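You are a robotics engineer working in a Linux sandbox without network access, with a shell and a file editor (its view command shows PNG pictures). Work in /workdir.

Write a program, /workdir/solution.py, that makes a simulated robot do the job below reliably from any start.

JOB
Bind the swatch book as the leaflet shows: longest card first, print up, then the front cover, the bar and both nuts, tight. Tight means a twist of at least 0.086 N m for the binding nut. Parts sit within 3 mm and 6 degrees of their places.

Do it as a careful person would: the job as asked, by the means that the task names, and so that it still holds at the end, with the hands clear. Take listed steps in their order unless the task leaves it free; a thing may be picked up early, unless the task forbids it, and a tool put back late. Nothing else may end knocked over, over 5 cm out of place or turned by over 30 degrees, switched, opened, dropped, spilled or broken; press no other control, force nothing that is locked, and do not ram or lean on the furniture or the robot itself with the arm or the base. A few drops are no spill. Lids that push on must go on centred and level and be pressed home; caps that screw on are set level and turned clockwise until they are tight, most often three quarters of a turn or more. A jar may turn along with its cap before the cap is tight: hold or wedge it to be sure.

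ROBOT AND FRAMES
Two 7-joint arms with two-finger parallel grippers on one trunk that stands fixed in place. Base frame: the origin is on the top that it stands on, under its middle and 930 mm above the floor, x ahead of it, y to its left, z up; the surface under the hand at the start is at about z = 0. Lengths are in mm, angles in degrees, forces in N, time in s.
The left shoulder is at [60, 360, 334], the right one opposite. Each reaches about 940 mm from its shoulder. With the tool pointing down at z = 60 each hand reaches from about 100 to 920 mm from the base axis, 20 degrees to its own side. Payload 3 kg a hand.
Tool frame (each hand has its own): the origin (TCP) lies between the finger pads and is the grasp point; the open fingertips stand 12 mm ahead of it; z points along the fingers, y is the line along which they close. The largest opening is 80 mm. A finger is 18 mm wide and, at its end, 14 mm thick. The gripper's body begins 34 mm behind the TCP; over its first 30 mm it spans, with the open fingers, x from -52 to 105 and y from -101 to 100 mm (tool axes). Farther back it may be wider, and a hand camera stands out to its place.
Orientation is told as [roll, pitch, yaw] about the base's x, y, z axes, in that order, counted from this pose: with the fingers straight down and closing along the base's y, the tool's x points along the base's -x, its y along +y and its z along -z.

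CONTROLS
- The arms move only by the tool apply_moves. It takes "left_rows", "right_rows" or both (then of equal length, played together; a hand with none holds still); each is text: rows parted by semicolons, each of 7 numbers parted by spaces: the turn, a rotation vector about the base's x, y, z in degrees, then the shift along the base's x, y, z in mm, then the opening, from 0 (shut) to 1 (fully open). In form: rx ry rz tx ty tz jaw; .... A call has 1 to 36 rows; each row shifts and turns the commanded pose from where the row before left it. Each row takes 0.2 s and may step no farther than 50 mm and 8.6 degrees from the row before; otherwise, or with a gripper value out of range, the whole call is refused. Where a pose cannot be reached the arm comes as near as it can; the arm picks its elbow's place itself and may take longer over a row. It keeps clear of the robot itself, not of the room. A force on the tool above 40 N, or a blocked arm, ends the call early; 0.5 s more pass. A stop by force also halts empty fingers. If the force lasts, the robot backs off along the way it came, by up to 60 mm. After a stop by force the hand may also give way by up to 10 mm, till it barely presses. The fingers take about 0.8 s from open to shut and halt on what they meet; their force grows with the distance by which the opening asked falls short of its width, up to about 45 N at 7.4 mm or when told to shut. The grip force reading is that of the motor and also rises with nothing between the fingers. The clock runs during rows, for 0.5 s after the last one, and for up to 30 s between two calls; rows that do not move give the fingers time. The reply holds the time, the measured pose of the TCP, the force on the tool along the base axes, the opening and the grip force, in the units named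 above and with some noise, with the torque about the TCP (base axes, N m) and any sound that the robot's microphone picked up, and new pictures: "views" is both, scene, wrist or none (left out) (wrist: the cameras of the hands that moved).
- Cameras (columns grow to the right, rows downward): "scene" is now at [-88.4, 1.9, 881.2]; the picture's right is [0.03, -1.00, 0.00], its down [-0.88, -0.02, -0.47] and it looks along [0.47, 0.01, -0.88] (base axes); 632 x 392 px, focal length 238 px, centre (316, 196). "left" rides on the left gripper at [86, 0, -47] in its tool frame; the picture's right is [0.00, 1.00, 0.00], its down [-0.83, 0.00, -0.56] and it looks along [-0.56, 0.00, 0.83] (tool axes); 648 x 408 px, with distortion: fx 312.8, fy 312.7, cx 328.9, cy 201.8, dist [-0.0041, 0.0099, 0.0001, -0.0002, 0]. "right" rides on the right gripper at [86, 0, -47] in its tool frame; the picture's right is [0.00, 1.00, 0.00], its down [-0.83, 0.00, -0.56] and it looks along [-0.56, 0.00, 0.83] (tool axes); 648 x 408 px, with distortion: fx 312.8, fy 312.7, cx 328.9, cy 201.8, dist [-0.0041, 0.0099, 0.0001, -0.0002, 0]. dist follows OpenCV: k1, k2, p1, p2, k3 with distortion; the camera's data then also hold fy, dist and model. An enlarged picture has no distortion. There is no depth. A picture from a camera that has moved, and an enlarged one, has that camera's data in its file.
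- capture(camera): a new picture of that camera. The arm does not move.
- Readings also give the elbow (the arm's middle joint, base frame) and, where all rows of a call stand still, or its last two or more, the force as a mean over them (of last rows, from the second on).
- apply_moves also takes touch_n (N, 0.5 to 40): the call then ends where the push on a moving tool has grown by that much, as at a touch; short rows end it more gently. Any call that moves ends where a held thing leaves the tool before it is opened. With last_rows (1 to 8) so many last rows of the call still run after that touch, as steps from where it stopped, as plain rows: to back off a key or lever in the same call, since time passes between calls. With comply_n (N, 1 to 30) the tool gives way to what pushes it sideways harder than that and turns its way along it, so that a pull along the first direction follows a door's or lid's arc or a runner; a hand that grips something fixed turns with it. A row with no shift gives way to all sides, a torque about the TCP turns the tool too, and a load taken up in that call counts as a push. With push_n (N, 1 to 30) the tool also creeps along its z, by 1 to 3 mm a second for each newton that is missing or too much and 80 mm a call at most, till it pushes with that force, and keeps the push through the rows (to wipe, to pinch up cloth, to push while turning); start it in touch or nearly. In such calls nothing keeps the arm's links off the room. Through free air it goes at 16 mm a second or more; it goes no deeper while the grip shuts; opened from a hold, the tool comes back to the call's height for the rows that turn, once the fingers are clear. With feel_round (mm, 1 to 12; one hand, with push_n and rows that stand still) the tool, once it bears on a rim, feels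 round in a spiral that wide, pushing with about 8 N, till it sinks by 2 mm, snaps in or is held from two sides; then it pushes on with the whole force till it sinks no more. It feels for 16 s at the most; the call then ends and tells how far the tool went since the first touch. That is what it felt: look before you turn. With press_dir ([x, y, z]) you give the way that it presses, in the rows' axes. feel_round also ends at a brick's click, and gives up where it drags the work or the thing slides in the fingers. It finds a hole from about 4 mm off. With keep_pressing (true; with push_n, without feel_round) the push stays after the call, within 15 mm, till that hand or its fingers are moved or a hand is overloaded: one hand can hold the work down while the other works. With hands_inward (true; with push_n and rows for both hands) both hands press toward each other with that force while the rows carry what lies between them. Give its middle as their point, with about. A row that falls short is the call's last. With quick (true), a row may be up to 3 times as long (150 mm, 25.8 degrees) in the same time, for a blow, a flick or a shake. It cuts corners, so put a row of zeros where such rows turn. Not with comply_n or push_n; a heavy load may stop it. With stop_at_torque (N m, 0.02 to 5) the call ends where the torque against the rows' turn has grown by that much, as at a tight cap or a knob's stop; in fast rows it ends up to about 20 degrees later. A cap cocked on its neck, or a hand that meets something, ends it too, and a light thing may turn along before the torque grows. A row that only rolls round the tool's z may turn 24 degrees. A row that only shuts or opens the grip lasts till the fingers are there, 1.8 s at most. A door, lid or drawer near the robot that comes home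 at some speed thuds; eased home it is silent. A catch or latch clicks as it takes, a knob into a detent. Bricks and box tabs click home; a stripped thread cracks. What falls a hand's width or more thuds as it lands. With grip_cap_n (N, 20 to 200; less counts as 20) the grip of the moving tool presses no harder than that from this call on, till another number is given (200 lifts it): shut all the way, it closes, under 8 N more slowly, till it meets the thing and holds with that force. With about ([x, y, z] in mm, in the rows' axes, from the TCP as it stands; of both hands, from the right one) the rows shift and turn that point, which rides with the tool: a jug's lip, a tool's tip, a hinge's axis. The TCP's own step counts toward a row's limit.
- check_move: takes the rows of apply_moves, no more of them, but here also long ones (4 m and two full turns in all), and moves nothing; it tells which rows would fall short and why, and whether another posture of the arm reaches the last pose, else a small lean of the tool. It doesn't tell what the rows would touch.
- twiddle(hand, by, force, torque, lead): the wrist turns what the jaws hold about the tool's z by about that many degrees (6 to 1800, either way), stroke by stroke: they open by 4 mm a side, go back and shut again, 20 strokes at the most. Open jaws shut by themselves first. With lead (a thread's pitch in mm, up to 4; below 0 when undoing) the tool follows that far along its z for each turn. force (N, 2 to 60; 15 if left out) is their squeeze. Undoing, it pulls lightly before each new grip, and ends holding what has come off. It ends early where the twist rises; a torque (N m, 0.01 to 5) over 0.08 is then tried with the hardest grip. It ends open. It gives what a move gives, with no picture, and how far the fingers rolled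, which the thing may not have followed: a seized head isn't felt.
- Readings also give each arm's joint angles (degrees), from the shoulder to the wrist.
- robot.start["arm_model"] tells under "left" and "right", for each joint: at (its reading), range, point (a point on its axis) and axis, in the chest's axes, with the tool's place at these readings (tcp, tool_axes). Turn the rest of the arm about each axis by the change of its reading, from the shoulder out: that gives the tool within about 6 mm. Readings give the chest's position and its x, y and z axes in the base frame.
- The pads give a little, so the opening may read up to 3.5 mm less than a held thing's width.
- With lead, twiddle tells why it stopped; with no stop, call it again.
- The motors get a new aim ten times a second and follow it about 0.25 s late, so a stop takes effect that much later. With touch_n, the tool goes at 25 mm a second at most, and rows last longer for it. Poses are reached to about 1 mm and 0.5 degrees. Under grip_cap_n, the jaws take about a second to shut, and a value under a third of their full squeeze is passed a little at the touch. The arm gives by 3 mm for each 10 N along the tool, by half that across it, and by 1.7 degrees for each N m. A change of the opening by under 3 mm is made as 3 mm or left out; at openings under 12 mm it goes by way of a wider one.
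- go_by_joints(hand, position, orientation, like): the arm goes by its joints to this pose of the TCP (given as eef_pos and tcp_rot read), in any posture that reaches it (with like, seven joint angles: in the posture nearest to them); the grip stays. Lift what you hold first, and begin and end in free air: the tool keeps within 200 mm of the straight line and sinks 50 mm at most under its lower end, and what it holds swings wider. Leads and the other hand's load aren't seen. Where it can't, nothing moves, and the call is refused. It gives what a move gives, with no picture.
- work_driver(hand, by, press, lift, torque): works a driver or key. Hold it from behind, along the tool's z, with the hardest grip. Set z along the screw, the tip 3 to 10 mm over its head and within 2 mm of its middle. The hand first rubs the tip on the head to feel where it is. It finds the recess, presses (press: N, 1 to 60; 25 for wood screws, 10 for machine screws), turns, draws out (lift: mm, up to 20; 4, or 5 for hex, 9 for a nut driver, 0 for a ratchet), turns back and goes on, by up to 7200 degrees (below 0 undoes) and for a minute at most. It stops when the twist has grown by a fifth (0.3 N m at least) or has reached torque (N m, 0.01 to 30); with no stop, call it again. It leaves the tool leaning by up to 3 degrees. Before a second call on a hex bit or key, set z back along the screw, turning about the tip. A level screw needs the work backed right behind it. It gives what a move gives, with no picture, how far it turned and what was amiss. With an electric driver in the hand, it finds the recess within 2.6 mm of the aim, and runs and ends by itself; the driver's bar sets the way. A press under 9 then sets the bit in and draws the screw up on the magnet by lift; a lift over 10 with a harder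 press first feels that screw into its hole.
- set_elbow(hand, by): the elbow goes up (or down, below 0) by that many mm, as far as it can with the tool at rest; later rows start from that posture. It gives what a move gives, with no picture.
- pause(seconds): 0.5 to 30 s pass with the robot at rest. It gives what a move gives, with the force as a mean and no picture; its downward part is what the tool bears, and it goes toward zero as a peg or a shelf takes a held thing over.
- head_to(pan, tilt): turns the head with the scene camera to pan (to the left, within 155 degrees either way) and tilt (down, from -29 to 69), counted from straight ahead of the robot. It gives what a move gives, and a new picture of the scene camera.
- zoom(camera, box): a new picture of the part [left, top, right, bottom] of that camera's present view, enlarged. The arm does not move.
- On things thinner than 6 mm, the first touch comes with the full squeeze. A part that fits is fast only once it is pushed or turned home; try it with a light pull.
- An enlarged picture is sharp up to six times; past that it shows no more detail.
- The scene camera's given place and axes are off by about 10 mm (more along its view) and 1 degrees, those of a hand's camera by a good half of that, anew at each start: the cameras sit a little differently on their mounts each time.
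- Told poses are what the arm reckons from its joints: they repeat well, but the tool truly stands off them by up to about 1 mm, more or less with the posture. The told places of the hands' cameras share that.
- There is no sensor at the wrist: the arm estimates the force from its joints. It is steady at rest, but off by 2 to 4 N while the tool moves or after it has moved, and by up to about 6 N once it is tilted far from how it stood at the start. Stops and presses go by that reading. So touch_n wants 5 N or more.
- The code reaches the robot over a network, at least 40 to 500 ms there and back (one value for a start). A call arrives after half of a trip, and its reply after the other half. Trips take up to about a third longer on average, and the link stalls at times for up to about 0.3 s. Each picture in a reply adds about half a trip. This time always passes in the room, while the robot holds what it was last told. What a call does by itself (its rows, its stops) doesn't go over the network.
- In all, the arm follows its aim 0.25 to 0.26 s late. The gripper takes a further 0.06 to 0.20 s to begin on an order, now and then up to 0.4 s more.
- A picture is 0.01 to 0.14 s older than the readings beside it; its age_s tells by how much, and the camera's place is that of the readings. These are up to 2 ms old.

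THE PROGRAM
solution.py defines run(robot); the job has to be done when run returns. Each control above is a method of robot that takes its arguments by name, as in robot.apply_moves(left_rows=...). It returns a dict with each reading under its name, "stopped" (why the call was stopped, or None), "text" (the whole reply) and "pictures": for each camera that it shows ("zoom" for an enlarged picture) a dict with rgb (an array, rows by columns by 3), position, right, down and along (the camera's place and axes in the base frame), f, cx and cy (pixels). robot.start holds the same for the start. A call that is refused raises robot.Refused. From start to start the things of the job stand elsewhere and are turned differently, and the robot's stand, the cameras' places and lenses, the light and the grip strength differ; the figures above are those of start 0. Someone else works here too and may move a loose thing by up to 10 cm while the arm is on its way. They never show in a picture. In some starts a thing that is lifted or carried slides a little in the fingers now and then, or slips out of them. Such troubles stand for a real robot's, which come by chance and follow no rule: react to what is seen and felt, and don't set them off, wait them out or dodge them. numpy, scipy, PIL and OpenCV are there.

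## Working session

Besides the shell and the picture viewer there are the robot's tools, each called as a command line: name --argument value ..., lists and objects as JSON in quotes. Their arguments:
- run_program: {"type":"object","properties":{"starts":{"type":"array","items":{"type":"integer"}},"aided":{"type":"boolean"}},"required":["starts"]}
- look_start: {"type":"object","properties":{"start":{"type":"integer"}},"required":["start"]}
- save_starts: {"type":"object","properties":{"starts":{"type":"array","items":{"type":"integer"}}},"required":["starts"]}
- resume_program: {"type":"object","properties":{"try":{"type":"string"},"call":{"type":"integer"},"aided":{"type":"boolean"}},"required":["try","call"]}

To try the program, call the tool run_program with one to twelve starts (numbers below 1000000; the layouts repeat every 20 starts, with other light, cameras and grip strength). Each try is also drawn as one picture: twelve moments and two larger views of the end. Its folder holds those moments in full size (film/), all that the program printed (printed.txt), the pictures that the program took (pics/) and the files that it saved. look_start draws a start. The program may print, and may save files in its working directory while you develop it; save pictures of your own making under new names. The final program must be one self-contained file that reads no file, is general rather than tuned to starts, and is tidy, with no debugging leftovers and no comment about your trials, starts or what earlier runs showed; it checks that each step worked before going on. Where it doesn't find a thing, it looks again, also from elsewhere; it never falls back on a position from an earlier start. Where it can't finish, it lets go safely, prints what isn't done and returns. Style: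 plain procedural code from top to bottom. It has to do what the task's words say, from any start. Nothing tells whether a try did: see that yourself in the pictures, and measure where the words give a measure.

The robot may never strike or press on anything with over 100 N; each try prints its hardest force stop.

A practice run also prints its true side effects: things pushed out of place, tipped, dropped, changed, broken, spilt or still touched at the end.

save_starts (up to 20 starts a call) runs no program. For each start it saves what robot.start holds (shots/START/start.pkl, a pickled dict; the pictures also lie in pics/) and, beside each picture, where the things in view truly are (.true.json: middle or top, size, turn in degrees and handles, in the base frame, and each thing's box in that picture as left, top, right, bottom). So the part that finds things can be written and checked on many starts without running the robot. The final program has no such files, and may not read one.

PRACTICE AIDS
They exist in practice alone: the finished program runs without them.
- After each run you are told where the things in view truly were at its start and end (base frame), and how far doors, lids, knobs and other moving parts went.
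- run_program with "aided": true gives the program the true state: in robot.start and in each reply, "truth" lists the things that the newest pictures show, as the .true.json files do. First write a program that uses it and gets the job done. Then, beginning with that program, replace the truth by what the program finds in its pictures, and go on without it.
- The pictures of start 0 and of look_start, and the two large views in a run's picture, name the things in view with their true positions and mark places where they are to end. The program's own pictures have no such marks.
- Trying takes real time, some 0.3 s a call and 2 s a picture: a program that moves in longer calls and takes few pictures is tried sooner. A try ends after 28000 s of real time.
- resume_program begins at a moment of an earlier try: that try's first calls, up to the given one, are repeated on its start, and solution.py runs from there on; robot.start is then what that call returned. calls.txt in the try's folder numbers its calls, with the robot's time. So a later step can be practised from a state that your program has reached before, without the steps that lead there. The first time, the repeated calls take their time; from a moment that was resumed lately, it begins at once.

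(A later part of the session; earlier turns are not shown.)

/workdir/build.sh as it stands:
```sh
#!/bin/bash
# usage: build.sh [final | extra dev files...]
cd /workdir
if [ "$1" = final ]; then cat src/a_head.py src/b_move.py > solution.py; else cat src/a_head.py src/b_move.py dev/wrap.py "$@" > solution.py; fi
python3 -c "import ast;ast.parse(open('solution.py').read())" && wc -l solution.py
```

```bash
cd /workdir; cat src/a_head.py
```

```text
"""Binds the swatch book with the right hand and its camera.

The hand surveys the board, calibrates its camera on the parts that lie there, threads the
cards, the front cover and the bar onto the two posts, and screws both nuts tight. Each part is
measured where it lies, in the fingers and on the posts; one that slips or was moved is sought
anew, and a card that can be reached only by its tail is first moved to free strips.
Poses are 4 x 4 matrices in the base frame; lengths are in mm and angles in degrees.
A part's frame lies on its top face, midway between its holes, with x toward its bound end.
"""
from types import SimpleNamespace

import cv2
import numpy as np
from numpy.linalg import inv, norm
from scipy.spatial.transform import Rotation

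# The kit.
CARD_LENGTHS = {"red": 160, "blue": 150, "green": 140, "white": 130, "purple": 120,
                "orange": 110, "yellow": 100}
HEAD = 38.0            # from the middle of the holes to a card's bound end
POST_X = 24.0          # from that middle to either hole or post
POST_HEIGHT = 43.0     # over the back cover
BOARD_TOP = 11.0
BOARD_REACH = (165, 230)  # from the board's middle to just past its edges
RISER = 8.0            # each card waits on two wooden strips of this height
NEST = 10.0            # the width of the blocks around the back cover
NUT_TRAVEL = 6.0       # from where a nut meets the thread down to its seat
LEAD = 0.8
TORQUE = 0.16          # N m; well over the 0.086 that counts as tight

# Colours against the board's: lightness, red-green and blue-yellow of the logarithms.
BOARD_COLOUR = (5.06, 0.08, -0.20)
COLOURS = {"board": (0, 0, 0), "shadow": (-0.8, -0.01, -0.02), "table": (-0.2, 0.02, 0.05),
           "wood": (-0.35, 0.16, -0.38), "brass": (-0.73, 0.16, -1.05),
           "steel": (-0.26, -0.07, 0.16), "black": (-0.95, -0.07, 0.2),
           "red": (-0.97, 1.33, -0.76), "blue": (-0.44, -0.63, 0.93),
           "green": (-0.71, -0.84, 0.04), "white": (0.37, -0.05, 0.1),
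           "purple": (-0.34, 0.32, 0.56), "orange": (-0.51, 0.45, -1.14),
           "yellow": (-0.19, 0.06, -1.24)}
BRASSY = ("brass", "wood", "orange", "yellow")  # any of these may pass for brass in the shade

# How far a part may be from where it is expected: x, y, z, roll, pitch, yaw.
LEVEL = (6, 6, 0.3, 0.1, 0.1, 5)
LOOSE = (8, 8, 8, 6, 6, 6)
CLOSE = (2, 2, 2, 3, 3, 2)
ON_POST = (0.2, 0.2, 5, 0.1, 0.1, 0.1)

# The robot.
SHOULDER = (60, -360)
LEFT_PARK = (400, 560, 360)
FULL_OPENING = 80.0
LOOKOUT_HEIGHT = 360.0
HOVER = 64.0           # the hand looks at a part from this far over its grasp
TOUCH = 8.0            # N; ends a move near the work

world = SimpleNamespace()


# ---------------------------------------------------------------- geometry

def pose(shift=(0, 0, 0), turn=(0, 0, 0)):
    frame = np.eye(4)
    frame[:3, :3] = cv2.Rodrigues(np.radians(np.array(turn, float)))[0]
    frame[:3, 3] = shift
    return frame


def carry(frame, points):
    return np.asarray(points, float) @ frame[:3, :3].T + frame[:3, 3]


def raised(frame, height):
    return pose((0, 0, height)) @ frame


def turn_of(frame):
    return Rotation.from_matrix(frame[:3, :3]).as_rotvec(degrees=True)


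def yaw_of(frame):
    return np.degrees(np.arctan2(frame[1, 0], frame[0, 0]))


def level_at(frame, height):
    return pose((*frame[:2, 3], height), (0, 0, yaw_of(frame)))


def tilt_of(frame):
    return np.degrees(np.arccos(min(1.0, abs(frame[2, 2]))))


def is_near(one, other, shift, turn):
    step = inv(one) @ other
    return norm(step[:3, 3]) < shift and norm(turn_of(step)) < turn


def grid(xs, ys, z=0.0):
    x, y = np.meshgrid(xs, ys)
    return np.dstack([x, y, np.full(x.shape, z)])


def solve(misfits, start, spread, scale, rounds=4):
    """Robust Gauss-Newton; the unknowns are expected to be within `spread` of zero."""
    x = np.array(start, float)
    prior = np.diag(1 / np.square(np.array(spread, float)))
    for _ in range(rounds):
        r = misfits(x)
        slope = np.column_stack([misfits(x + 0.01 * e) - r for e in np.eye(len(x))]) / 0.01
        weighted = slope.T / (scale ** 2 + r ** 2)
        x -= np.linalg.solve(weighted @ slope + prior, weighted @ r + prior @ x)
    return x


# ---------------------------------------------------------------- models of the parts

# An edge point is a row: its place, the normal of the wall that meets it, the number of its group,
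# and the range of cosines between that normal and the line of sight in which it stands out.
AWAY, TOWARD, ALWAYS = (0.02, 1), (-0.72, -0.02), (-1, 1)


def ring(x, z, radius, count):
    angle = np.linspace(0, 2 * np.pi, count, endpoint=False)
    return np.column_stack([x + radius * np.cos(angle), radius * np.sin(angle), np.full(count, z)])


def rim(x, z, radius, outward, group, facing, count):
    return np.column_stack([ring(x, z, radius, count), ring(0, 0, outward, count),
                            np.tile((group, *facing), (count, 1))])


def new_part(**shape):
    """`home` is where a card lay first; `misses` are vain searches and `failures` vain grasps."""
    return SimpleNamespace(**shape, pose=None, home=None, misses=[], failures=[], done=False)


def plate(name, kind, colour, length, width, thick, rest):
    """A flat part; its edges come in three groups: sides, ends and holes."""
    head = length / 2 if kind == "bar" else HEAD
    tail = head - length
    edges = [(x, s * width / 2, 0, 0, s, 0, 0, *AWAY)
             for x in np.arange(tail + 2, head, 3) for s in (-1, 1)]
    edges += [(x, y, 0, s, 0, 0, 1, *AWAY) for x, s in ((tail, -1), (head, 1))
              for y in np.arange(2 - width / 2, width / 2 - 1, 2)]
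    if kind != "back":
        bore, facing = (3.12, ALWAYS) if kind == "bar" else (3, AWAY)
        edges = np.vstack([edges] + [rim(x, 0, bore, -1, 2, facing, 24) for x in (POST_X, -POST_X)])
    face = grid(np.linspace(tail, head, length // 3), np.linspace(-width, width, width // 3) / 2)
    return new_part(name=name, kind=kind, colour=colour, head=head, tail=tail, width=width,
                    thick=thick, rest=rest, edges=np.array(edges, float), face=face.reshape(-1, 3))


def nut(name):
    """A knurled nut; its edges are the two rims of its head and that of its bore."""
    face = np.vstack([ring(0, 0, radius, 16) for radius in (5, 7.5, 10)])
    edges = np.vstack([rim(0, -0.35, 10, 1, 0, AWAY, 48), rim(0, -8.2, 10.15, 1, 1, TOWARD, 48),
                       rim(0, -0.2, 3.1, -1, 2, AWAY, 24)])
    return new_part(name=name, kind="nut", colour="brass", head=10, tail=-10, width=20,
                    thick=12, rest=12, edges=edges, face=face)


def make_kit():
    """The back cover, and the loose parts in the leaflet's order, each with its seat."""
    back = plate("back cover", "back", "black", 170, 54, 4, 4)
    back.posts = np.vstack([ring(x, z, 2.5, 6) for x in (POST_X, -POST_X)
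                            for z in np.linspace(0, POST_HEIGHT, 10)])
    colours = sorted(CARD_LENGTHS, key=CARD_LENGTHS.get, reverse=True)
    parts = [plate(c + " card", "card", c, CARD_LENGTHS[c], 48, 3, RISER + 3) for c in colours]
    parts.append(plate("front cover", "card", "black", 90, 48, 3, RISER + 3))
    parts.append(plate("bar", "bar", "steel", 72, 22, 8, 8))
    height = 0
    for part in parts:
        height += part.thick
        part.seat = pose((0, 0, height))
    for name, x in (("outer nut", POST_X), ("inner nut", -POST_X)):
        parts.append(nut(name))
        parts[-1].seat = pose((x, 0, height + 12))
    return back, parts


def middle_of(part):
    return pose(((part.head + part.tail) / 2, 0, 0))


def covers(part, points, margin):
    """Which points, given in the part's frame, lie over its outline grown by a margin."""
    x, y = points[..., 0], points[..., 1]
    if part.kind == "nut":
        return np.hypot(x, y) < part.head + margin
    return (x > part.tail - margin) & (x < part.head + margin) & (abs(y) < part.width / 2 + margin)


def end_for_end(part, frame):
    return frame @ pose((part.head + part.tail, 0, 0), (0, 0, 180))


def beyond_board(points):
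    """How far each point lies beyond the board's edges; below 0 on the board."""
    return (abs(points[..., :2] - world.zone[:2, 3]) - BOARD_REACH).max(axis=-1)


# ---------------------------------------------------------------- pictures

def project(view, points, mount=None):
    camera = view.tool @ (world.mount if mount is None else mount)
    local = (points - camera[:3, 3]) @ camera[:3, :3]
    flat = local[..., :2] / np.maximum(local[..., 2:], 5)
    r2 = np.minimum(flat[..., :1] ** 2 + flat[..., 1:] ** 2, 3)
    return flat * (1 + view.dist[0] * r2 + view.dist[1] * r2 ** 2) * view.focal + view.centre


def sample(image, pixels):
    mode = cv2.INTER_NEAREST if image.dtype == np.uint8 else cv2.INTER_LINEAR
    return cv2.remap(image, pixels.astype(np.float32), None, mode)


def tool_of(reply):
    frame = pose(reply["right_eef_pos"])
    frame[:3, :3] = Rotation.from_euler("xyz", reply["right_tcp_rot"], degrees=True).as_matrix()
    return frame @ pose(turn=(0, 180, 0))


def told_mount(reply):
    """The camera's pose on the tool as the robot tells it."""
    picture = reply["pictures"]["right"]
    camera = pose(picture["position"])
    axes = np.column_stack([picture["right"], picture["down"], picture["along"]])
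    camera[:3, :3] = Rotation.from_matrix(axes).as_matrix()
    return inv(tool_of(reply)) @ camera


def make_view(reply):
    picture = reply["pictures"]["right"]
    rgb = np.asarray(picture["rgb"], np.float32)
    view = SimpleNamespace(
        tool=tool_of(reply), focal=np.array([picture["f"], picture.get("fy", picture["f"])]),
        centre=np.array([picture["cx"], picture["cy"]]), dist=picture.get("dist", (0, 0)),
        log=np.log(cv2.GaussianBlur(rgb, (0, 0), 0.8) + 25),
        linear=cv2.GaussianBlur((rgb / 255) ** 2.2, (0, 0), 0.7),
        clear=np.zeros(rgb.shape[:2], np.uint8))
    view.clear[2:-2, 2:-2] = 1
    inner = reply["right_grip_width"] / 2
    for side in (-1, 1):
        corners = [(x, side * (inner + y), z) for x in (-12, 12)
                   for y, z in ((0, 14), (18, 14), (0, -14), (20, -40), (55, -40))]
        outline = project(view, carry(view.tool, corners)).round().astype(np.int32)
        cv2.fillConvexPoly(view.clear, cv2.convexHull(outline), 0)
    view.tones = view.log @ np.float32([[1 / 3, 1, -0.5], [1 / 3, -1, -0.5], [1 / 3, 0, 1]])
    view.tones -= board_tone(view)
    view.labels = name_colours(view.tones)
    return view


def in_sight(view, image, points):
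    """What the image holds at those of a grid of points that the fingers do not hide."""
    pixels = project(view, points)
    return sample(image, pixels)[sample(view.clear, pixels) > 0]


def board_tone(view):
    """The board's tone. Its tint is learnt from high up; lower down a card may fill the view."""
    spots = carry(world.zone, grid(np.arange(-150, 151, 4), np.arange(-200, 201, 4)))
    found = in_sight(view, view.tones, spots)
    if view.tool[2, 3] > LOOKOUT_HEIGHT - 10:
        world.board = np.array(BOARD_COLOUR)
        for tolerance in (0.16, 0.1, 0.07):
            near = found[norm((found - world.board) * (0.2, 1, 1), axis=1) < tolerance]
            if len(near) > 50:
                world.board = np.median(near, axis=0)
    near = found[norm(found[:, 1:] - world.board[1:], axis=1) < 0.05]
    return np.r_[np.median(near[:, 0]), world.board[1:]] if len(near) > 50 else world.board


def name_colours(tones):
    """For each pixel the number of the nearest of COLOURS; glare may make a card paler."""
    shades = list(enumerate(np.array(list(COLOURS.values()), float)))
    shades += [(number, 0.55 * tone + (0.1, 0, 0)) for number, tone in shades
               if list(COLOURS)[number] in CARD_LENGTHS and norm(tone[1:]) > 0.5]
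    weight = np.float32([0.35, 1, 1])
    centres = np.float32([tone for _, tone in shades]) * weight
    nearest = ((tones * weight) @ centres.T - (centres ** 2).sum(axis=1) / 2).argmax(axis=2)
    return np.uint8([number for number, _ in shades])[nearest]


def has_hue(view, part, frame):
    """Whether the part's face, where the pose puts it, has the part's hue in any light."""
    tones = in_sight(view, view.tones, carry(frame, part.face[None]))
    if len(tones) == 0:
        return False
    tint, own = complex(*np.median(tones, axis=0)[1:]), complex(*COLOURS[part.colour][1:])
    if abs(own) < 0.4:
        return abs(tint) < 0.4
    return abs(tint) > 0.3 and abs(np.angle(tint / own, deg=True)) < 12


def colour_signs(view, part, points, colours):
    """For a grid of points: 1 where it shows one of the colours, 0 where it is hidden, else -1."""
    pixels = project(view, points)
    seen = sample(view.clear, pixels) > 0
    match = seen & np.isin(sample(view.labels, pixels), [list(COLOURS).index(c) for c in colours])
    if part.kind == "nut":
        bore = int(7.5 / norm(points[0, 1] - points[0, 0]) + 0.01) | 1
        match = cv2.morphologyEx(np.uint8(match), cv2.MORPH_CLOSE, np.ones((bore, bore)))
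    rays = points - (view.tool @ world.mount)[:3, 3]
    for other in [world.back] + world.parts:
        if other is not part and other.colour == part.colour and other.pose is not None:
            there = points + rays * (other.pose[2, 3] - points[..., 2:]) / rays[..., 2:]
            if other.pose[2, 3] > points[..., 2].mean() - 9 and part is not world.back:
                seen &= ~covers(other, carry(inv(other.pose), there), 3)
    return np.float32(seen) * np.where(match, np.float32(1), np.float32(-1))


def search(view, part, around, reach, turns):
    """The pose, in the plane of `around`, at which the part's outline best fits its colour."""
    step = 3.0 if reach > 100 else 1.5
    own = int((np.hypot(part.head - part.tail, part.width) / 2 + 9) / step)
    ticks = step * np.arange(-own - int(reach / step), own + int(reach / step) + 1)
    centre = around @ middle_of(part)
    points = carry(centre, grid(ticks, ticks, -part.thick / 3))
    same = colour_signs(view, part, points, [part.colour])
    alike = colour_signs(view, part, points, BRASSY) if part.kind == "nut" else same
    doubt = np.clip(beyond_board(points) / 150, 0, 0.4)
    doubt += sum(0.6 * (norm(points[..., :2] - miss[:2, 3], axis=2) < 40) for miss in part.misses)
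    patch = grid(step * np.arange(-own, own + 1), step * np.arange(-own, own + 1))
    best, found = 0.35, None
    for turn in [0] if part.kind == "nut" else turns:
        local = carry(middle_of(part) @ pose(turn=(0, 0, -turn)), patch)
        inside = np.float32(covers(part, local, -1))
        halo = np.float32(covers(part, local, 8) & ~covers(part, local, 2))
        score = cv2.filter2D(same, -1, inside / inside.sum()) - doubt
        score -= 0.6 * cv2.filter2D(alike, -1, halo / halo.sum())
        _, top, _, (column, row) = cv2.minMaxLoc(score[own:-own, own:-own])
        if top > best:
            shift = (ticks[own + column], ticks[own + row], 0)
            best, found = top, centre @ pose(shift, (0, 0, turn)) @ inv(middle_of(part))
    return found


def trace_edges(view, part, frame, reach):
    """Finds the part's silhouette within `reach` pixels of where the pose puts it."""
    points, normals = part.edges[:, :3], part.edges[:, 3:6]
    groups, least, most = part.edges[:, 6:].T
    rays = points - (inv(frame) @ view.tool @ world.mount)[:3, 3]
    away = (rays * normals).sum(axis=1) / norm(rays, axis=1)
    keep = (least < away) & (away < most)
    points, normals, groups = points[keep], normals[keep], groups[keep]
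    at = project(view, carry(frame, points))
    along = project(view, carry(frame, points + 0.1 * np.cross((0, 0, 1), normals))) - at
    along /= norm(along, axis=1, keepdims=True) + 1e-9
    across = along[:, ::-1] * (1, -1)
    outward = project(view, carry(frame, points + 0.1 * normals)) - at
    across *= np.sign((across * outward).sum(axis=1, keepdims=True))
    steps = np.arange(-reach - 2.5, reach + 2.6, 0.5)
    line = at[:, None] + steps[:, None] * across[:, None]
    seen = sample(view.clear, line[:, 4:-4]).all(axis=1)
    log, linear = (sum(sample(image, line + k * along[:, None]) for k in (-1, 0, 1)) / 3
                   for image in (view.log, view.linear))
    contrast = norm(log[:, 6:-4] - log[:, 4:-6], axis=2)
    unlike = norm(log[:, 1:-9] - log[:, :3].mean(axis=1, keepdims=True), axis=2)
    coarse = (contrast * np.exp(-(unlike / 0.3) ** 2)).argmax(axis=1)
    rows = np.arange(len(points))
    window = coarse[:, None] + np.arange(1, 10)
    slope = norm(linear[rows[:, None], window + 1] - linear[rows[:, None], window - 1], axis=2)
    peak = slope[:, 1:-1].argmax(axis=1) + 1
    left, top, right = (slope[rows, peak + k] for k in (-1, 0, 1))
    fine = np.clip((left - right) / np.minimum(left - 2 * top + right, -1e-9) / 2, -1, 1)
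    offset = steps[window[rows, peak]] + fine / 2
    good = seen & (contrast[rows, coarse] > 0.04)
    return SimpleNamespace(view=view, points=points[good], groups=groups[good],
                           pixels=(at + offset[:, None] * across)[good], across=across[good],
                           sought=groups[seen])


def misfit(trace, frame, mount=None):
    offset = project(trace.view, carry(frame, trace.points), mount) - trace.pixels
    return (offset * trace.across).sum(axis=1)


def fit(view, part, guess, spread):
    """The part's pose from its edges, and the share of them that bear it out.

    That is 0 unless two groups of edges agree; where little else is in sight, the holes suffice.
    """
    x = np.zeros(6)
    spread = (*spread[:5], 0.01) if part.kind == "nut" else spread
    for reach in (8, 4, 3):
        trace = trace_edges(view, part, guess @ pose(x[:3], x[3:]), reach)
        x = solve(lambda x: misfit(trace, guess @ pose(x[:3], x[3:])), x, spread, reach / 5)
    frame = guess @ pose(x[:3], x[3:])
    hits = trace.groups[abs(misfit(trace, frame)) < 0.9]
    shares = [(hits == group).sum() / max(11, (trace.sought == group).sum()) for group in range(3)]
    only_holes = (trace.sought == 2).sum() > max(36, 3 * (trace.sought != 2).sum())
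    agreed = shares[2] > 0.7 if only_holes else sorted(shares)[1] >= 0.45
    if not agreed or any(abs(x) > 2 * np.array(spread) + 1) or not has_hue(view, part, frame):
        return frame, 0
    return frame, len(hits) / (len(trace.sought) + 10)


def best_fit(view, part, guesses, spreads):
    """The best of the fits from these guesses, or None; early and level ones are favoured."""
    best, found = 0, None
    for spread in spreads:
        for guess in guesses:
            if guess is not None:
                frame, support = fit(view, part, guess, spread)
                support *= 0.88 if spread == LOOSE else 1
                if support > 1.04 * best:
                    best, found = support, frame
    return found


def print_evidence(view, part, frame):
    """How strongly the picture shows holes, posts and print where this pose puts them."""
    if part.kind == "back":
        groups = [grid((-POST_X, POST_X), [0], z) for z in (5, 15, 25, 35)]
    else:
        groups = [grid((-POST_X, POST_X), [0]),
                  grid(part.tail + np.arange(4, 10), np.r_[-12:-4, 5:13])]
    plain = np.median(in_sight(view, view.log, carry(frame, part.face[None])), axis=0)
    evidence = 0
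    for group in groups:
        pixels = project(view, carry(frame, group))
        evidence += np.mean(norm(sample(view.log, pixels) - plain, axis=2)
                            * sample(view.clear, pixels))
    return evidence


def right_way_round(view, part, frame):
    """The pose or its end-for-end twin, whichever the picture bears out."""
    if frame is None or part.kind in ("nut", "bar"):
        return frame
    return max(frame, end_for_end(part, frame), key=lambda way: print_evidence(view, part, way))


def detect(view, part):
    """Looks for the part anywhere on and around the board."""
    around = raised(world.zone, part.rest) @ inv(middle_of(part))
    rough = search(view, part, around, 330, range(-180, 0, 6))
    if rough is None:
        return None
    return right_way_round(view, part, search(view, part, rough, 4, np.arange(-3, 3.1, 1.5)))


def track(view, part, guess, spreads=(LEVEL, LOOSE), reach=16):
    """The part's pose if it is within `reach` of the guess."""
    return best_fit(view, part, [guess, search(view, part, guess, reach, range(-6, 7, 3))], spreads)


def hunt(view, part):
    """The part's pose anywhere in the view, at any height, flat or leaning; or else a rough one."""
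    rough = detect(view, part)
    if rough is None:
        return None
    eye = (view.tool @ world.mount)[:3, 3]
    ray = (rough @ middle_of(part))[:3, 3] - eye
    guesses = []
    for floor in (BOARD_TOP, BOARD_TOP + part.rest - part.thick, 30, 45, 0):
        level = pose(eye + ray * (floor + part.thick - eye[2]) / ray[2], (0, 0, yaw_of(rough)))
        for tilt in ((0, 0, 0), (0, 15, 0), (0, -15, 0), (20, 0, 0), (-20, 0, 0)):
            guess = level @ pose(turn=tilt) @ inv(middle_of(part))
            guesses.append(search(view, part, guess, 16, range(-8, 9, 4)))
    frame = best_fit(view, part, guesses, [LEVEL, LOOSE])
    return rough if frame is None else right_way_round(view, part, frame)


def calibrate(views):
    """Fits the camera's mount and the places of the flat parts to all the views at once."""
    plates = [p for p in [world.back] + world.parts if p.kind != "nut" and p.pose is not None]
    start = world.mount

    def unpack(x):
        moves = zip(plates, x[6:].reshape(-1, 3))
        return (start @ pose(x[:3], x[3:6]),
                [part.pose @ pose((m[0], m[1], 0), (0, 0, m[2])) for part, m in moves])

    def misfits(x):
        mount, frames = unpack(x)
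        return np.concatenate([misfit(trace, frames[k], mount) for k, trace in traces])

    traces = []
    for view in views:
        for k, part in enumerate(plates):
            rough = search(view, part, part.pose, 30, range(-6, 7, 3))
            frame = best_fit(view, part, [rough], [(6, 6, 10, 1, 1, 3)])
            if frame is not None:
                traces.append((k, trace_edges(view, part, frame, 2)))
    if len({id(trace.view) for _, trace in traces}) < len(views):
        return False
    spread = (10, 10, 10, 1, 1, 1) + (20, 20, 5) * len(plates)
    x = solve(misfits, np.zeros(len(spread)), spread, 20, 2)
    x = solve(misfits, x, spread, 2, 3)
    world.mount, frames = unpack(x)
    traces = [(k, trace_edges(view, part, frames[k], 3))
              for view in views for k, part in enumerate(plates)]
    traces = [(k, trace) for k, trace in traces if len(trace.points) > 10]
    x = solve(misfits, x, spread, 0.5, 3)
    if np.median(abs(misfits(x))) > 0.7:
        world.mount = start
        return False
    world.mount, frames = unpack(x)
    for part, frame in zip(plates, frames):
        part.pose = frame
    return True


def tall_things(views):
    """Points on whatever stands high around the board, by sweeping a plane through the views."""
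    def local_mean(image):
        return cv2.blur(image, (7, 7))

    def texture(view, points):
        pixels = project(view, points)
        grey = sample(view.grey, pixels)
        grey -= local_mean(grey)
        seen = local_mean(np.float32(sample(view.clear, pixels))) > 0.99
        return grey, local_mean(grey ** 2), seen

    for view in views:
        view.grey = view.log.mean(axis=2)
    camera = views[0].tool @ world.mount
    eye = camera[:3, 3]
    rays = grid(np.arange(-1.05, 1.05, 0.0064), np.arange(-0.65, 0.66, 0.0064), 1)
    rays = rays @ camera[:3, :3].T
    rays /= -rays[..., 2:]
    own, own_power, own_seen = texture(views[0], eye + 100 * rays)
    drops = 1 / np.linspace(1 / (eye[2] + 8), 1 / (eye[2] - 210), 60)
    scores = []
    for drop in drops:
        agreements = []
        for view in views[1:]:
            grey, power, seen = texture(view, eye + drop * rays)
            agreements.append(seen * local_mean(own * grey) / np.sqrt(own_power * power + 1e-8))
        scores.append(np.min(agreements, axis=0))
    level = np.argmax(scores, axis=0).astype(np.uint8)
    sure = own_seen & (np.max(scores, axis=0) > 0.8) & (own_power > 0.02 ** 2)
    sure &= cv2.absdiff(level, cv2.medianBlur(level, 5)) <= 1
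    sure &= (drops[level] < eye[2] - 35) & (level < len(drops) - 1)
    sure = cv2.morphologyEx(np.uint8(sure), cv2.MORPH_OPEN, np.ones((3, 3), np.uint8)) > 0
    points = (eye + drops[level][..., None] * rays)[sure]
    points = points[beyond_board(points) > 0]
    columns = np.vstack([points - (0, 0, depth) for depth in range(0, 200, 12)])
    return (5, 5, 12) * np.unique(np.round(columns[columns[:, 2] > 15] / (5, 5, 12)), axis=0)
```

```bash
cd /workdir; sed -n 1,330p src/b_move.py
```

```text
# ---------------------------------------------------------------- the hand's shape and paths

def hand_at(point, yaw=0, lean=0):
    """The tool pointing down; a lean lifts its camera."""
    return pose(point, (0, 0, yaw)) @ pose(turn=(0, 180 + lean, 0))


def bearing(frame):
    """The direction from the shoulder to the tool, which is the middle of the wrist's range."""
    return np.degrees(np.arctan2(frame[1, 3] - SHOULDER[1], frame[0, 3] - SHOULDER[0]))


def wrist_turn(frame):
    return (np.degrees(np.arctan2(-frame[0, 1], frame[1, 1])) - bearing(frame) + 180) % 360 - 180


def wrist_reach(frame):
    """How far the wrist is from the shoulder's axis; too near it, the arm folds onto itself."""
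    return norm(carry(frame, (0, 0, -207))[:2] - SHOULDER)


def path(start, end):
    """Poses from one to the other, a row apart, turning the way that the wrist allows."""
    swing = wrist_turn(end) + bearing(end) - wrist_turn(start) - bearing(start)
    tilt = turn_of(pose(turn=(0, 0, -swing)) @ end @ inv(start))
    shift = (end - start)[:3, 3]
    count = int(max(norm(shift) / 40, np.hypot(swing, norm(tilt)) / 8)) + 1
    return [pose(start[:3, 3] + t * shift, (0, 0, t * swing)) @ pose(turn=t * tilt)
            @ pose(turn=turn_of(start)) for t in np.linspace(0, 1, count + 1)]


def hand_boxes(opening):
    """One finger, its link, the body and the camera, in the tool's frame."""
    inner = opening / 2
    return [((-9, inner, -12), (9, inner + 14, 12)), ((-12, inner, -34), (12, inner + 26, -12)),
            ((-28, -101, -150), (28, 101, -34)), ((-52, -25, -150), (105, 25, -34))]


def distance(boxes, frame, points):
    """From the boxes and their mirror images in y to the nearest point; below 0 if it is inside."""
    local = carry(inv(frame), points)
    local[:, 1] = abs(local[:, 1])
    beyond = np.array([np.maximum(low - local, local - high) for low, high in boxes])
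    return (norm(np.maximum(beyond, 0), axis=2) + np.minimum(beyond.max(axis=2), 0)).min(initial=99)


def fingertip_height(frame, opening):
    outer = opening / 2 + 14
    return carry(frame, grid((-9, 9), (-outer, outer), 12))[..., 2].min()


def is_clear(frame, part=None, held=None):
    """Whether the hand, and the part if one is held, keep off the tall things."""
    room = distance(hand_boxes(FULL_OPENING), frame, world.tall)
    if held is not None:
        outline = ((part.tail, 0, -part.thick), (part.head, part.width / 2, 0))
        room = min(room, distance([outline], frame @ held, world.tall))
    return room > 12


# ---------------------------------------------------------------- commands

def tool():
    return tool_of(world.reply)


def rows_of(frames, opening):
    steps = [(*turn_of(after @ inv(before)), *(after - before)[:3, 3], opening / FULL_OPENING)
             for before, after in zip(frames, frames[1:])]
    return [" ".join(f"{number:.3f}" for number in step) for step in steps]


def play(robot, frames, **options):
    """Leads the right hand through the poses; False if it was stopped."""
    rows = rows_of(frames, world.opening)
    for first in range(0, len(rows), 36):
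        world.reply = robot.apply_moves(right_rows=";".join(rows[first:first + 36]), **options)
        if world.reply["stopped"]:
            return False
    return True


def look(robot):
    play(robot, [tool()] * 2, views="wrist")
    return make_view(world.reply)


def set_opening(robot, opening, **options):
    world.opening = opening
    play(robot, [tool()] * 2, **options)


def creep(robot, target, **options):
    """Goes slowly to a pose near the work; False if held up twice, as one stop may be noise."""
    for _ in range(2):
        play(robot, path(tool(), target), touch_n=TOUCH, **options)
        if is_near(tool(), target, 2, 180):
            return True
        if "left the tool" in (world.reply["stopped"] or ""):
            break
    return False


def travel(robot, target, part=None, held=None):
    """Goes up, across and down to a pose in free air, no higher than the tall things demand."""
    start = tool()
    for height in max(start[2, 3], target[2, 3]) + np.arange(0, 200, 15):
        corners = [raised(start, height - start[2, 3]), raised(target, height - target[2, 3])]
        if all(is_clear(frame, part, held) for frame in path(*corners)[1:-1]):
            break
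    corners = [corner for corner, end in zip(corners, (start, target)) if height > end[2, 3] + 3]
    legs = zip([start] + corners, corners + [target])
    return play(robot, [frame for leg in legs for frame in path(*leg)])


# ---------------------------------------------------------------- taking stock

def look_from(robot, station):
    travel(robot, station)
    return look(robot)


def lookout_at(x, y):
    return hand_at((x, y, LOOKOUT_HEIGHT), 0, 15)


def lookouts():
    """High places from which the camera sees the board and what lies around it."""
    x, y = world.zone[:2, 3]
    return [lookout_at(x + dx, y + dy) for dx, dy in ((-50, 0), (0, -130), (0, 130), (80, 0))]


def park_left_hand(robot):
    start = pose(robot.start["left_eef_pos"])
    shift = LEFT_PARK - start[:3, 3]
    frames = [pose(t * shift) for t in np.linspace(0, 1, int(norm(shift) / 45) + 2)]
    world.reply = robot.apply_moves(left_rows=";".join(rows_of(frames, FULL_OPENING)))
    return not world.reply["stopped"]


def survey(robot):
    """Finds the kit, calibrates the camera on it and maps the tall things around it."""
    for lookout in lookouts():
        view = look_from(robot, lookout)
        for part in [world.back] + world.parts:
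            part.pose = detect(view, part)
        cards = [part for part in world.parts if part.kind == "card" and part.pose is not None]
        if world.back.pose is None or len(cards) < 5:
            continue
        middles = [(card.pose @ middle_of(card))[:2, 3] for card in cards]
        world.zone = pose((*np.mean(middles, axis=0), BOARD_TOP))
        x, y = (world.back.pose @ middle_of(world.back))[:2, 3]
        triples = [[look_from(robot, lookout_at(x + ahead + dx, y + left + dy))
                    for dx, dy in ((0, 0), (-60, -35), (-60, 35))]
                   for ahead, left in ((150, -130), (150, 130), (55, 0))]
        views = [look_from(robot, hand_at((x + 55, y, 110), yaw)) for yaw in (180, 90, 0)]
        if calibrate(triples[-1] + views):
            world.tall = np.unique(np.vstack([tall_things(triple) for triple in triples]), axis=0)
            frame = track(views[-1], world.back, world.back.pose, [LEVEL])
            if frame is not None:
                world.back.pose = level_at(frame, world.back.pose[2, 3])
                for card in cards:
                    card.home = card.pose @ middle_of(card)
                return True
    return False


# ---------------------------------------------------------------- taking a part

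def seat_of(part):
    return world.back.pose @ part.seat


def length_of(part):
    return part.head - part.tail


def span_of(part):
    """The width between the fingers: the bar is held by its ends, the others across."""
    return length_of(part) if part.kind == "bar" else part.width


def opening_for(part):
    return min(FULL_OPENING, span_of(part) + 12)


def is_held(part):
    return -4 < world.reply["right_grip_width"] - span_of(part) < 2


def grips(part):
    """The ways to hold the part, the best first, as poses of the tool in the part's frame."""
    if part.kind == "nut":
        return [hand_at((0, 0, 2.5), yaw) for yaw in (0, -30, 30, -60, 60, 90, 120, 150)]
    if part.kind == "bar":
        return [hand_at((0, 0, 5.5), yaw, lean) for yaw in (90, -90) for lean in (0, 10, 20)]
    places = [10, 0, *np.arange(part.tail + 8, part.head - 7, 6)]
    return [hand_at((x, 0, 4), yaw, lean) for x in places for yaw in (0, 180) for lean in (0, 20)]


def is_steady(grip):
    """Only a square grip between the holes is good enough for threading."""
    return abs(grip[0, 3]) < 12 and abs(grip[2, 1]) < 0.1


def unrolling(part, frame):
    """Turns the grips of a card that leans sideways level, and lowers them to its low edge."""
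    if part.kind != "card":
        return pose()
    level = frame @ pose(turn=(-np.degrees(np.arctan2(frame[2, 1], frame[2, 2])), 0, 0))
    return inv(frame) @ raised(level, -abs(frame[2, 1]) * part.width / 2)


def release_pose(part, grip):
    """Where the part is let go: as low on the posts as the fingers and the thread allow."""
    seat = seat_of(part)
    if part.kind == "nut":
        return raised(seat, NUT_TRAVEL - 1)
    stack_top = seat[2, 3] - part.thick
    return raised(seat, max(0, stack_top + 1 - fingertip_height(seat @ grip, span_of(part))))


def rest_for(part):
    """Where the part can be laid down; for a card, free strips with room for the best grip."""
    rests = [card.home @ inv(middle_of(part)) for card in world.parts
             if part.kind == "card" and card.home is not None and (card.done or card is part)
             and length_of(card) < 1.4 * length_of(part)]
    return min(rests, default=part.pose, key=lambda rest: (not is_clear(rest @ grips(part)[0]),
                                                           is_near(rest, part.pose, 20, 20),
                                                           norm(rest - part.pose)))


def low_things(part):
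    """Points on top of what else lies on the board: the nest, the other parts and the strips."""
    back = world.back
    nest = grid(np.arange(back.tail - NEST, back.head + NEST, 3),
                np.linspace(-1, 1, 20) * (back.width / 2 + NEST))
    points = [carry(back.pose, nest)]
    for other in world.parts:
        if other is not part and other.pose is not None:
            points.append(carry(other.pose, other.face))
        if other.home is not None:
            xs = np.add.outer((-0.3 * length_of(other), 0.3 * length_of(other)), (-4, 0, 4))
            points.append(carry(other.home, grid(xs, np.arange(-16, 17, 4), -other.thick)))
    return np.vstack([group.reshape(-1, 3) for group in points])


def crowding(frame, opening, low):
    """0 for a pose that leaves the hand enough room and suits the arm; the more, the worse."""
    boxes = hand_boxes(opening)
    shortfalls = [1 - distance(boxes, frame, world.tall) / 16,
                  1 - distance(boxes[1:], frame, low) / 3,
                  1 - distance(boxes, frame, carry(world.back.pose, world.back.posts)) / 3,
                  8 - wrist_reach(frame) / 40,
                  abs(wrist_turn(frame)) / 5 - 30]
    return 4 * np.maximum(shortfalls, 0).sum()


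def lift_needed(part, frame, low):
    """How much higher than this pose the fingertips must stay to keep off what lies under them."""
    opening = opening_for(part)
    x, y, z = carry(inv(frame), low).T
    under = (abs(x) < 11) & (abs(y) > span_of(part) / 2 - 3) & (abs(y) < opening / 2 + 16)
    floor = BOARD_TOP if part.pose[2, 3] - part.thick > BOARD_TOP / 2 else 0
    return max(0, floor + 0.5 - fingertip_height(frame, opening), 12.5 - z[under].min(initial=99))


def choose_grip(part, frame):
    """The best grip for the part at this pose and at its next one, and what speaks against it."""
    low, rest, opening = low_things(part), rest_for(part), opening_for(part)
    level, choices = unrolling(part, frame), []
    for rank, way in enumerate(grips(part)):
        lift = lift_needed(part, frame @ level @ way, low)
        grip = level @ raised(way, min(lift, 6))
        goal = release_pose(part, grip) if is_steady(grip) else rest
        cost = crowding(frame @ grip, opening, low) + crowding(goal @ grip, opening, low)
        cost += sum(is_near(frame @ grip, failed, 12, 20) for failed in part.failures)
        cost += lift / 12 + max(0, lift - 6) + (goal is rest) / 2 + np.sqrt(rank) / 30
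        choices.append((grip, cost))
        if cost < 0.03:
            break
    return min(choices, key=lambda choice: choice[1])


def seek(robot, part, frame):
    """Looks for a part that was lost near this pose, from high enough to see all of it."""
    x, y = (frame @ middle_of(part))[:2, 3]
    station = hand_at((x, y, 150), 0, 15)
    while not is_clear(station):
        station = raised(station, 15)
    part.pose = hunt(look_from(robot, station), part)


def close_in(robot, part):
    """Brings the open hand over where the part should be; True once it is measured from there."""
    for _ in range(3):
        grasp = part.pose @ choose_grip(part, part.pose)[0]
        if distance(hand_boxes(world.opening), grasp, world.tall) < -6:
            return False
        view = look_from(robot, raised(grasp, HOVER + max(0, BOARD_TOP + 10 - grasp[2, 3])))
        frame = track(view, part, part.pose)
        if frame is not None:
            part.pose = frame
            return True
        seek(robot, part, part.pose)
        if part.pose is None:
            break
    return False


def find(robot, part):
    """Looks for the part where it was last seen, then from one lookout after the other."""
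    world.opening = opening_for(part)
    for lookout in [None] + lookouts():
        if lookout is not None:
            part.pose = detect(look_from(robot, lookout), part)
        if part.pose is not None:
            suspect = part.pose @ middle_of(part)
            if close_in(robot, part):
                part.misses = []
                return True
            part.misses.append(suspect)
    return False


def plan_shove(part, cost):
    """A stroke that pushes a fallen card along a free lane to a better grip, or None."""
    flat_on_board = is_near(part.pose, level_at(part.pose, BOARD_TOP + part.thick), 2, 4)
```

```bash
cd /workdir; sed -n 331,800p src/b_move.py
```

```text
    if part.kind != "card" or not flat_on_board:
        return None
    low, best = low_things(part), None
    for shift in (*range(-200, -30, 20), *range(40, 201, 20)):
        lane = ((part.tail + min(shift, 0), 0, -99),
                (part.head + max(shift, 0), part.width / 2, 99))
        goal = part.pose @ pose((shift, 0, 0))
        near_edge = beyond_board((goal @ middle_of(part))[:3, 3]) > -30
        if near_edge or distance([lane], part.pose, low) < -2:
            continue
        there = choose_grip(part, goal)[1] + abs(shift) / 300
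        behind = part.pose @ pose((part.tail - 18 if shift > 0 else part.head + 18, 0, 0))
        for turn in (0, 90, 180, 270):
            stroke = [level_at(behind, BOARD_TOP + 1) @ hand_at((x, 0, 12), turn)
                      for x in (0, shift + 9 * np.sign(shift))]
            against = sum(crowding(frame, 0, low) - min(0, distance(hand_boxes(0), frame, low))
                          for frame in path(*stroke))
            if there + against < cost:
                cost, best = there + against, stroke
    return best


def shove(robot, part, start, finish):
    """Makes the stroke with shut fingers and looks where the card has got to."""
    world.opening = 0
    travel(robot, raised(start, HOVER))
    if creep(robot, start):
        creep(robot, finish)
    creep(robot, raised(tool(), HOVER))
    world.opening = opening_for(part)
    seek(robot, part, pose((tool() - raised(start, HOVER))[:3, 3]) @ part.pose)


def take(robot, part, grip):
    """Grips the part; gives its pose in the tool's frame, or None with the hand open."""
    grasp = part.pose @ grip
    over = raised(grasp, tool()[2, 3] - grasp[2, 3])
    if not is_near(tool(), over, 3, 3):
        travel(robot, over)
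    arrived = creep(robot, grasp)
    frame = track(look(robot), part, part.pose)
    if frame is not None:
        if not is_near(frame @ grip, grasp, 3, 5):
            part.pose = frame
            return None
        if arrived:
            held = inv(tool()) @ frame
            set_opening(robot, 0, grip_cap_n=20)
            if is_held(part):
                return held
            set_opening(robot, opening_for(part))
    part.failures.append(grasp)
    return None


# ---------------------------------------------------------------- putting it on the posts

def measure_held(robot, part, held):
    """The part's pose in the tool's frame as the camera sees it now, or None."""
    view = look(robot)
    if not is_held(part):
        return None
    frame = best_fit(view, part, [view.tool @ held], [LEVEL, LOOSE])
    if frame is None or not is_near(frame, view.tool @ held, 1, 1.5):
        slides = [pose((x, 0, z), (0, swing, 0)) for swing in (0, -6, 6, -12, 12, -18, 18)
                  for z in (0, 3, -3, 6) for x in sorted(range(-10, 11, 2), key=abs)]
        frame = best_fit(view, part, [view.tool @ slide @ held for slide in slides], [CLOSE])
        frame = best_fit(view, part, [frame], [CLOSE])
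    return None if frame is None else inv(view.tool) @ frame


def over_tips(part, target, gap):
    """The pose above the target at which the part's underside is so far over the posts' tips."""
    return level_at(target, world.back.pose[2, 3] + POST_HEIGHT + part.thick + gap)


def bring(robot, part, held, target):
    """Lifts the part and carries it to above the target; gives what measure_held then does."""
    above = over_tips(part, target, 10)
    rise = above[2, 3] - (tool() @ held)[2, 3]
    if rise > 5:
        creep(robot, raised(tool(), rise))
    if is_held(part):
        travel(robot, above @ inv(held), part, held)
    return measure_held(robot, part, held)


def lay_down(robot, part, held):
    """Lays the part at a resting place, unless it has fallen, and looks where it is. Ends open."""
    rest = rest_for(part)
    if is_held(part):
        seen = bring(robot, part, held, rest)
        held = held if seen is None else seen
    if is_held(part):
        creep(robot, raised(rest, 0.5) @ inv(held))
    set_opening(robot, opening_for(part))
    seek(robot, part, tool() @ held)


def slide_down(robot, part, held, target):
    """Lowers the held part along the posts, feeling its way where it catches."""
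    if not creep(robot, target @ inv(held)) and is_held(part):
        play(robot, [tool()] * 5, push_n=5, feel_round=2, press_dir=[0, 0, -1])
    seen = measure_held(robot, part, held)
    if seen is None:
        return False
    frame = tool() @ seen
    return frame[2, 3] < target[2, 3] + 2.5 and tilt_of(frame) < 5


def thread(robot, part, held):
    """Carries the part to the posts and slides it on; if that fails, lays it down. Ends open."""
    seat = seat_of(part)
    for _ in range(6):
        seen = bring(robot, part, held, seat)
        if seen is None:
            break
        held = seen
        if not is_near(tool() @ held, over_tips(part, seat, 10), 2.5, 2):
            continue
        stages = [over_tips(part, seat, -7), release_pose(part, inv(held))]
        if stages[0][2, 3] < stages[1][2, 3] + 3:
            del stages[0]
        if all(slide_down(robot, part, held, stage) for stage in stages):
            set_opening(robot, opening_for(part))
            part.pose = raised(seat, NUT_TRAVEL if part.kind == "nut" else 0)
            return
        if not is_held(part):
            break
    lay_down(robot, part, held)


def is_on_posts(part):
    """Whether a flat part lies at its seat, or a nut stands on its post."""
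    offset = inv(seat_of(part)) @ part.pose
    aside, height, turn = norm(offset[:2, 3]), offset[2, 3], abs(yaw_of(offset))
    if part.kind == "nut":
        return aside < 4 and -2 < height < NUT_TRAVEL + 2 and tilt_of(offset) < 6
    if part.kind == "bar":
        turn = min(turn, 180 - turn)
    return aside < 2.2 and abs(height) < 2 and max(turn, tilt_of(offset)) < 3


def place(robot, part):
    """Gets the part onto the posts, taking it anew as often as it needs."""
    shoves = 0
    for _ in range(12):
        if not find(robot, part):
            return False
        if is_on_posts(part):
            if part.kind == "card":
                offset = (part.pose - world.back.pose)[:2, 3]
                world.back.pose[:2, 3] += offset - np.clip(offset, -0.4, 0.4)
            return True
        grip, cost = choose_grip(part, part.pose)
        stroke = plan_shove(part, cost) if cost > 2.5 and shoves < 2 else None
        if stroke is not None:
            shove(robot, part, *stroke)
            shoves += 1
            continue
        if cost > 9 or len(part.failures) > 4:
            return False
        held = take(robot, part, grip)
        if held is not None and is_steady(grip):
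            thread(robot, part, held)
        elif held is not None:
            lay_down(robot, part, held)
    return False


def tighten(robot, part):
    """Screws the nut down; True once it has stopped at the full torque and sits on the bar."""
    seat = seat_of(part)
    grip = grips(part)[0]
    world.opening = opening_for(part)
    resisted = False
    for _ in range(9):
        guess = raised(seat, part.pose[2, 3] - seat[2, 3])
        view = look_from(robot, raised(guess @ grip, HOVER))
        frame = best_fit(view, part, [guess, seat, raised(seat, NUT_TRAVEL / 2)], [ON_POST])
        if frame is None:
            if not place(robot, part):
                return False
            continue
        part.pose = frame
        height = frame[2, 3] - seat[2, 3]
        if resisted and height < 1.5:
            return True
        resisted = False
        if creep(robot, raised(seat, max(0, height)) @ grip, grip_cap_n=200):
            world.reply = robot.twiddle(hand="right", by=1800, force=40, torque=TORQUE, lead=LEAD)
            resisted = "torque asked for" in (world.reply["stopped"] or "")
    return False


# ---------------------------------------------------------------- the job

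def bind(robot):
    """Fits the parts in order; a nut is done only when it is still tight with both on."""
    if not (park_left_hand(robot) and survey(robot)):
        return
    nuts = [part for part in world.parts if part.kind == "nut"]
    for part in world.parts:
        if not place(robot, part) or (part.kind == "nut" and not tighten(robot, part)):
            return
        part.done = part.kind != "nut"
    for part in nuts:
        part.done = tighten(robot, part)


def withdraw(robot):
    """Sets down whatever the hand still holds, and takes the hand up and clear."""
    if world.opening == 0:
        creep(robot, raised(tool(), BOARD_TOP + 13 - tool()[2, 3]))
        set_opening(robot, min(FULL_OPENING, world.reply["right_grip_width"] + 12))
    play(robot, path(tool(), raised(tool(), max(0, 250 - tool()[2, 3]))))


def run(robot):
    world.reply = robot.start
    world.opening = FULL_OPENING
    world.mount = told_mount(robot.start)
    world.zone = pose((370, 0, BOARD_TOP))
    world.board = np.array(BOARD_COLOUR)
    world.tall = np.zeros((0, 3))
    world.back, world.parts = make_kit()
    for step in (bind, withdraw):
        try:
            step(robot)
        except robot.Refused as refusal:
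            print("The robot refused a call:", refusal)
    left = [part.name for part in world.parts if not part.done]
    print("Not done: " + ", ".join(left) if left else "The book is bound and both nuts are tight.")
```

```bash
cd /workdir; ./build.sh dev/liftdrops.py; ls runs | tail -5; cat dev/ct.sh; cat dev/stats.py; ls /tmp/src_025
```

```text
1184 solution.py
024_start121
024_start130
025_start129
025_start132
025_start136
#!/bin/bash
# compact trace
sed -E 's/stopped in row . .right hand.: the force on the tool.*/STOP/; s/apply_m //; s/\{.views.: .wrist.\}/LOOK/; s/\{.touch_n.: 8.0\}/T/; s/ \([0-9.]+s\)$//; s/ +/ /g' "$@" | cut -c1-170
"""per part: grips / measure_held calls / touch stops / feel_round, and odd events"""
import sys,re,glob
for f in sorted(sum([glob.glob(f'/workdir/runs/{a}*/trace.txt') for a in sys.argv[1:]],[])):
    out=[];g=m=s=fr=0;odd=[]
    for l in open(f):
        g+="grip_cap_n': 20}" in l; m+='measure_held' in l; s+='changed by as much' in l; fr+='feel_round' in l
        if 'left the tool' in l: odd.append('SLIP@'+l.split()[0])
        elif 'stopped' in l and not re.search('changed by as much|it sank',l): odd.append(l.split()[0]+' '+l[l.index('stopped'):][:70].strip())
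        if 'hunt ' in l: odd.append('hunt')
        k=re.search(r'place =+ (\w+) .*?(True|False)',l)
        if k: out.append(f"{k[1][:3]} {g}/{m}/{s}"+(f'/f{fr}' if fr else '')+('' if k[2]=='True' else '!')); g=m=s=fr=0
        if 'tighten ===' in l:
            if 'False' in l or s: out.append(f'tight s{s}'+('!' if 'False' in l else ''))
            g=m=s=fr=0
    print(f.split('/')[-2],' '.join(out),'|',' '.join(odd[:8]))
a_head.py
b_move.py
```

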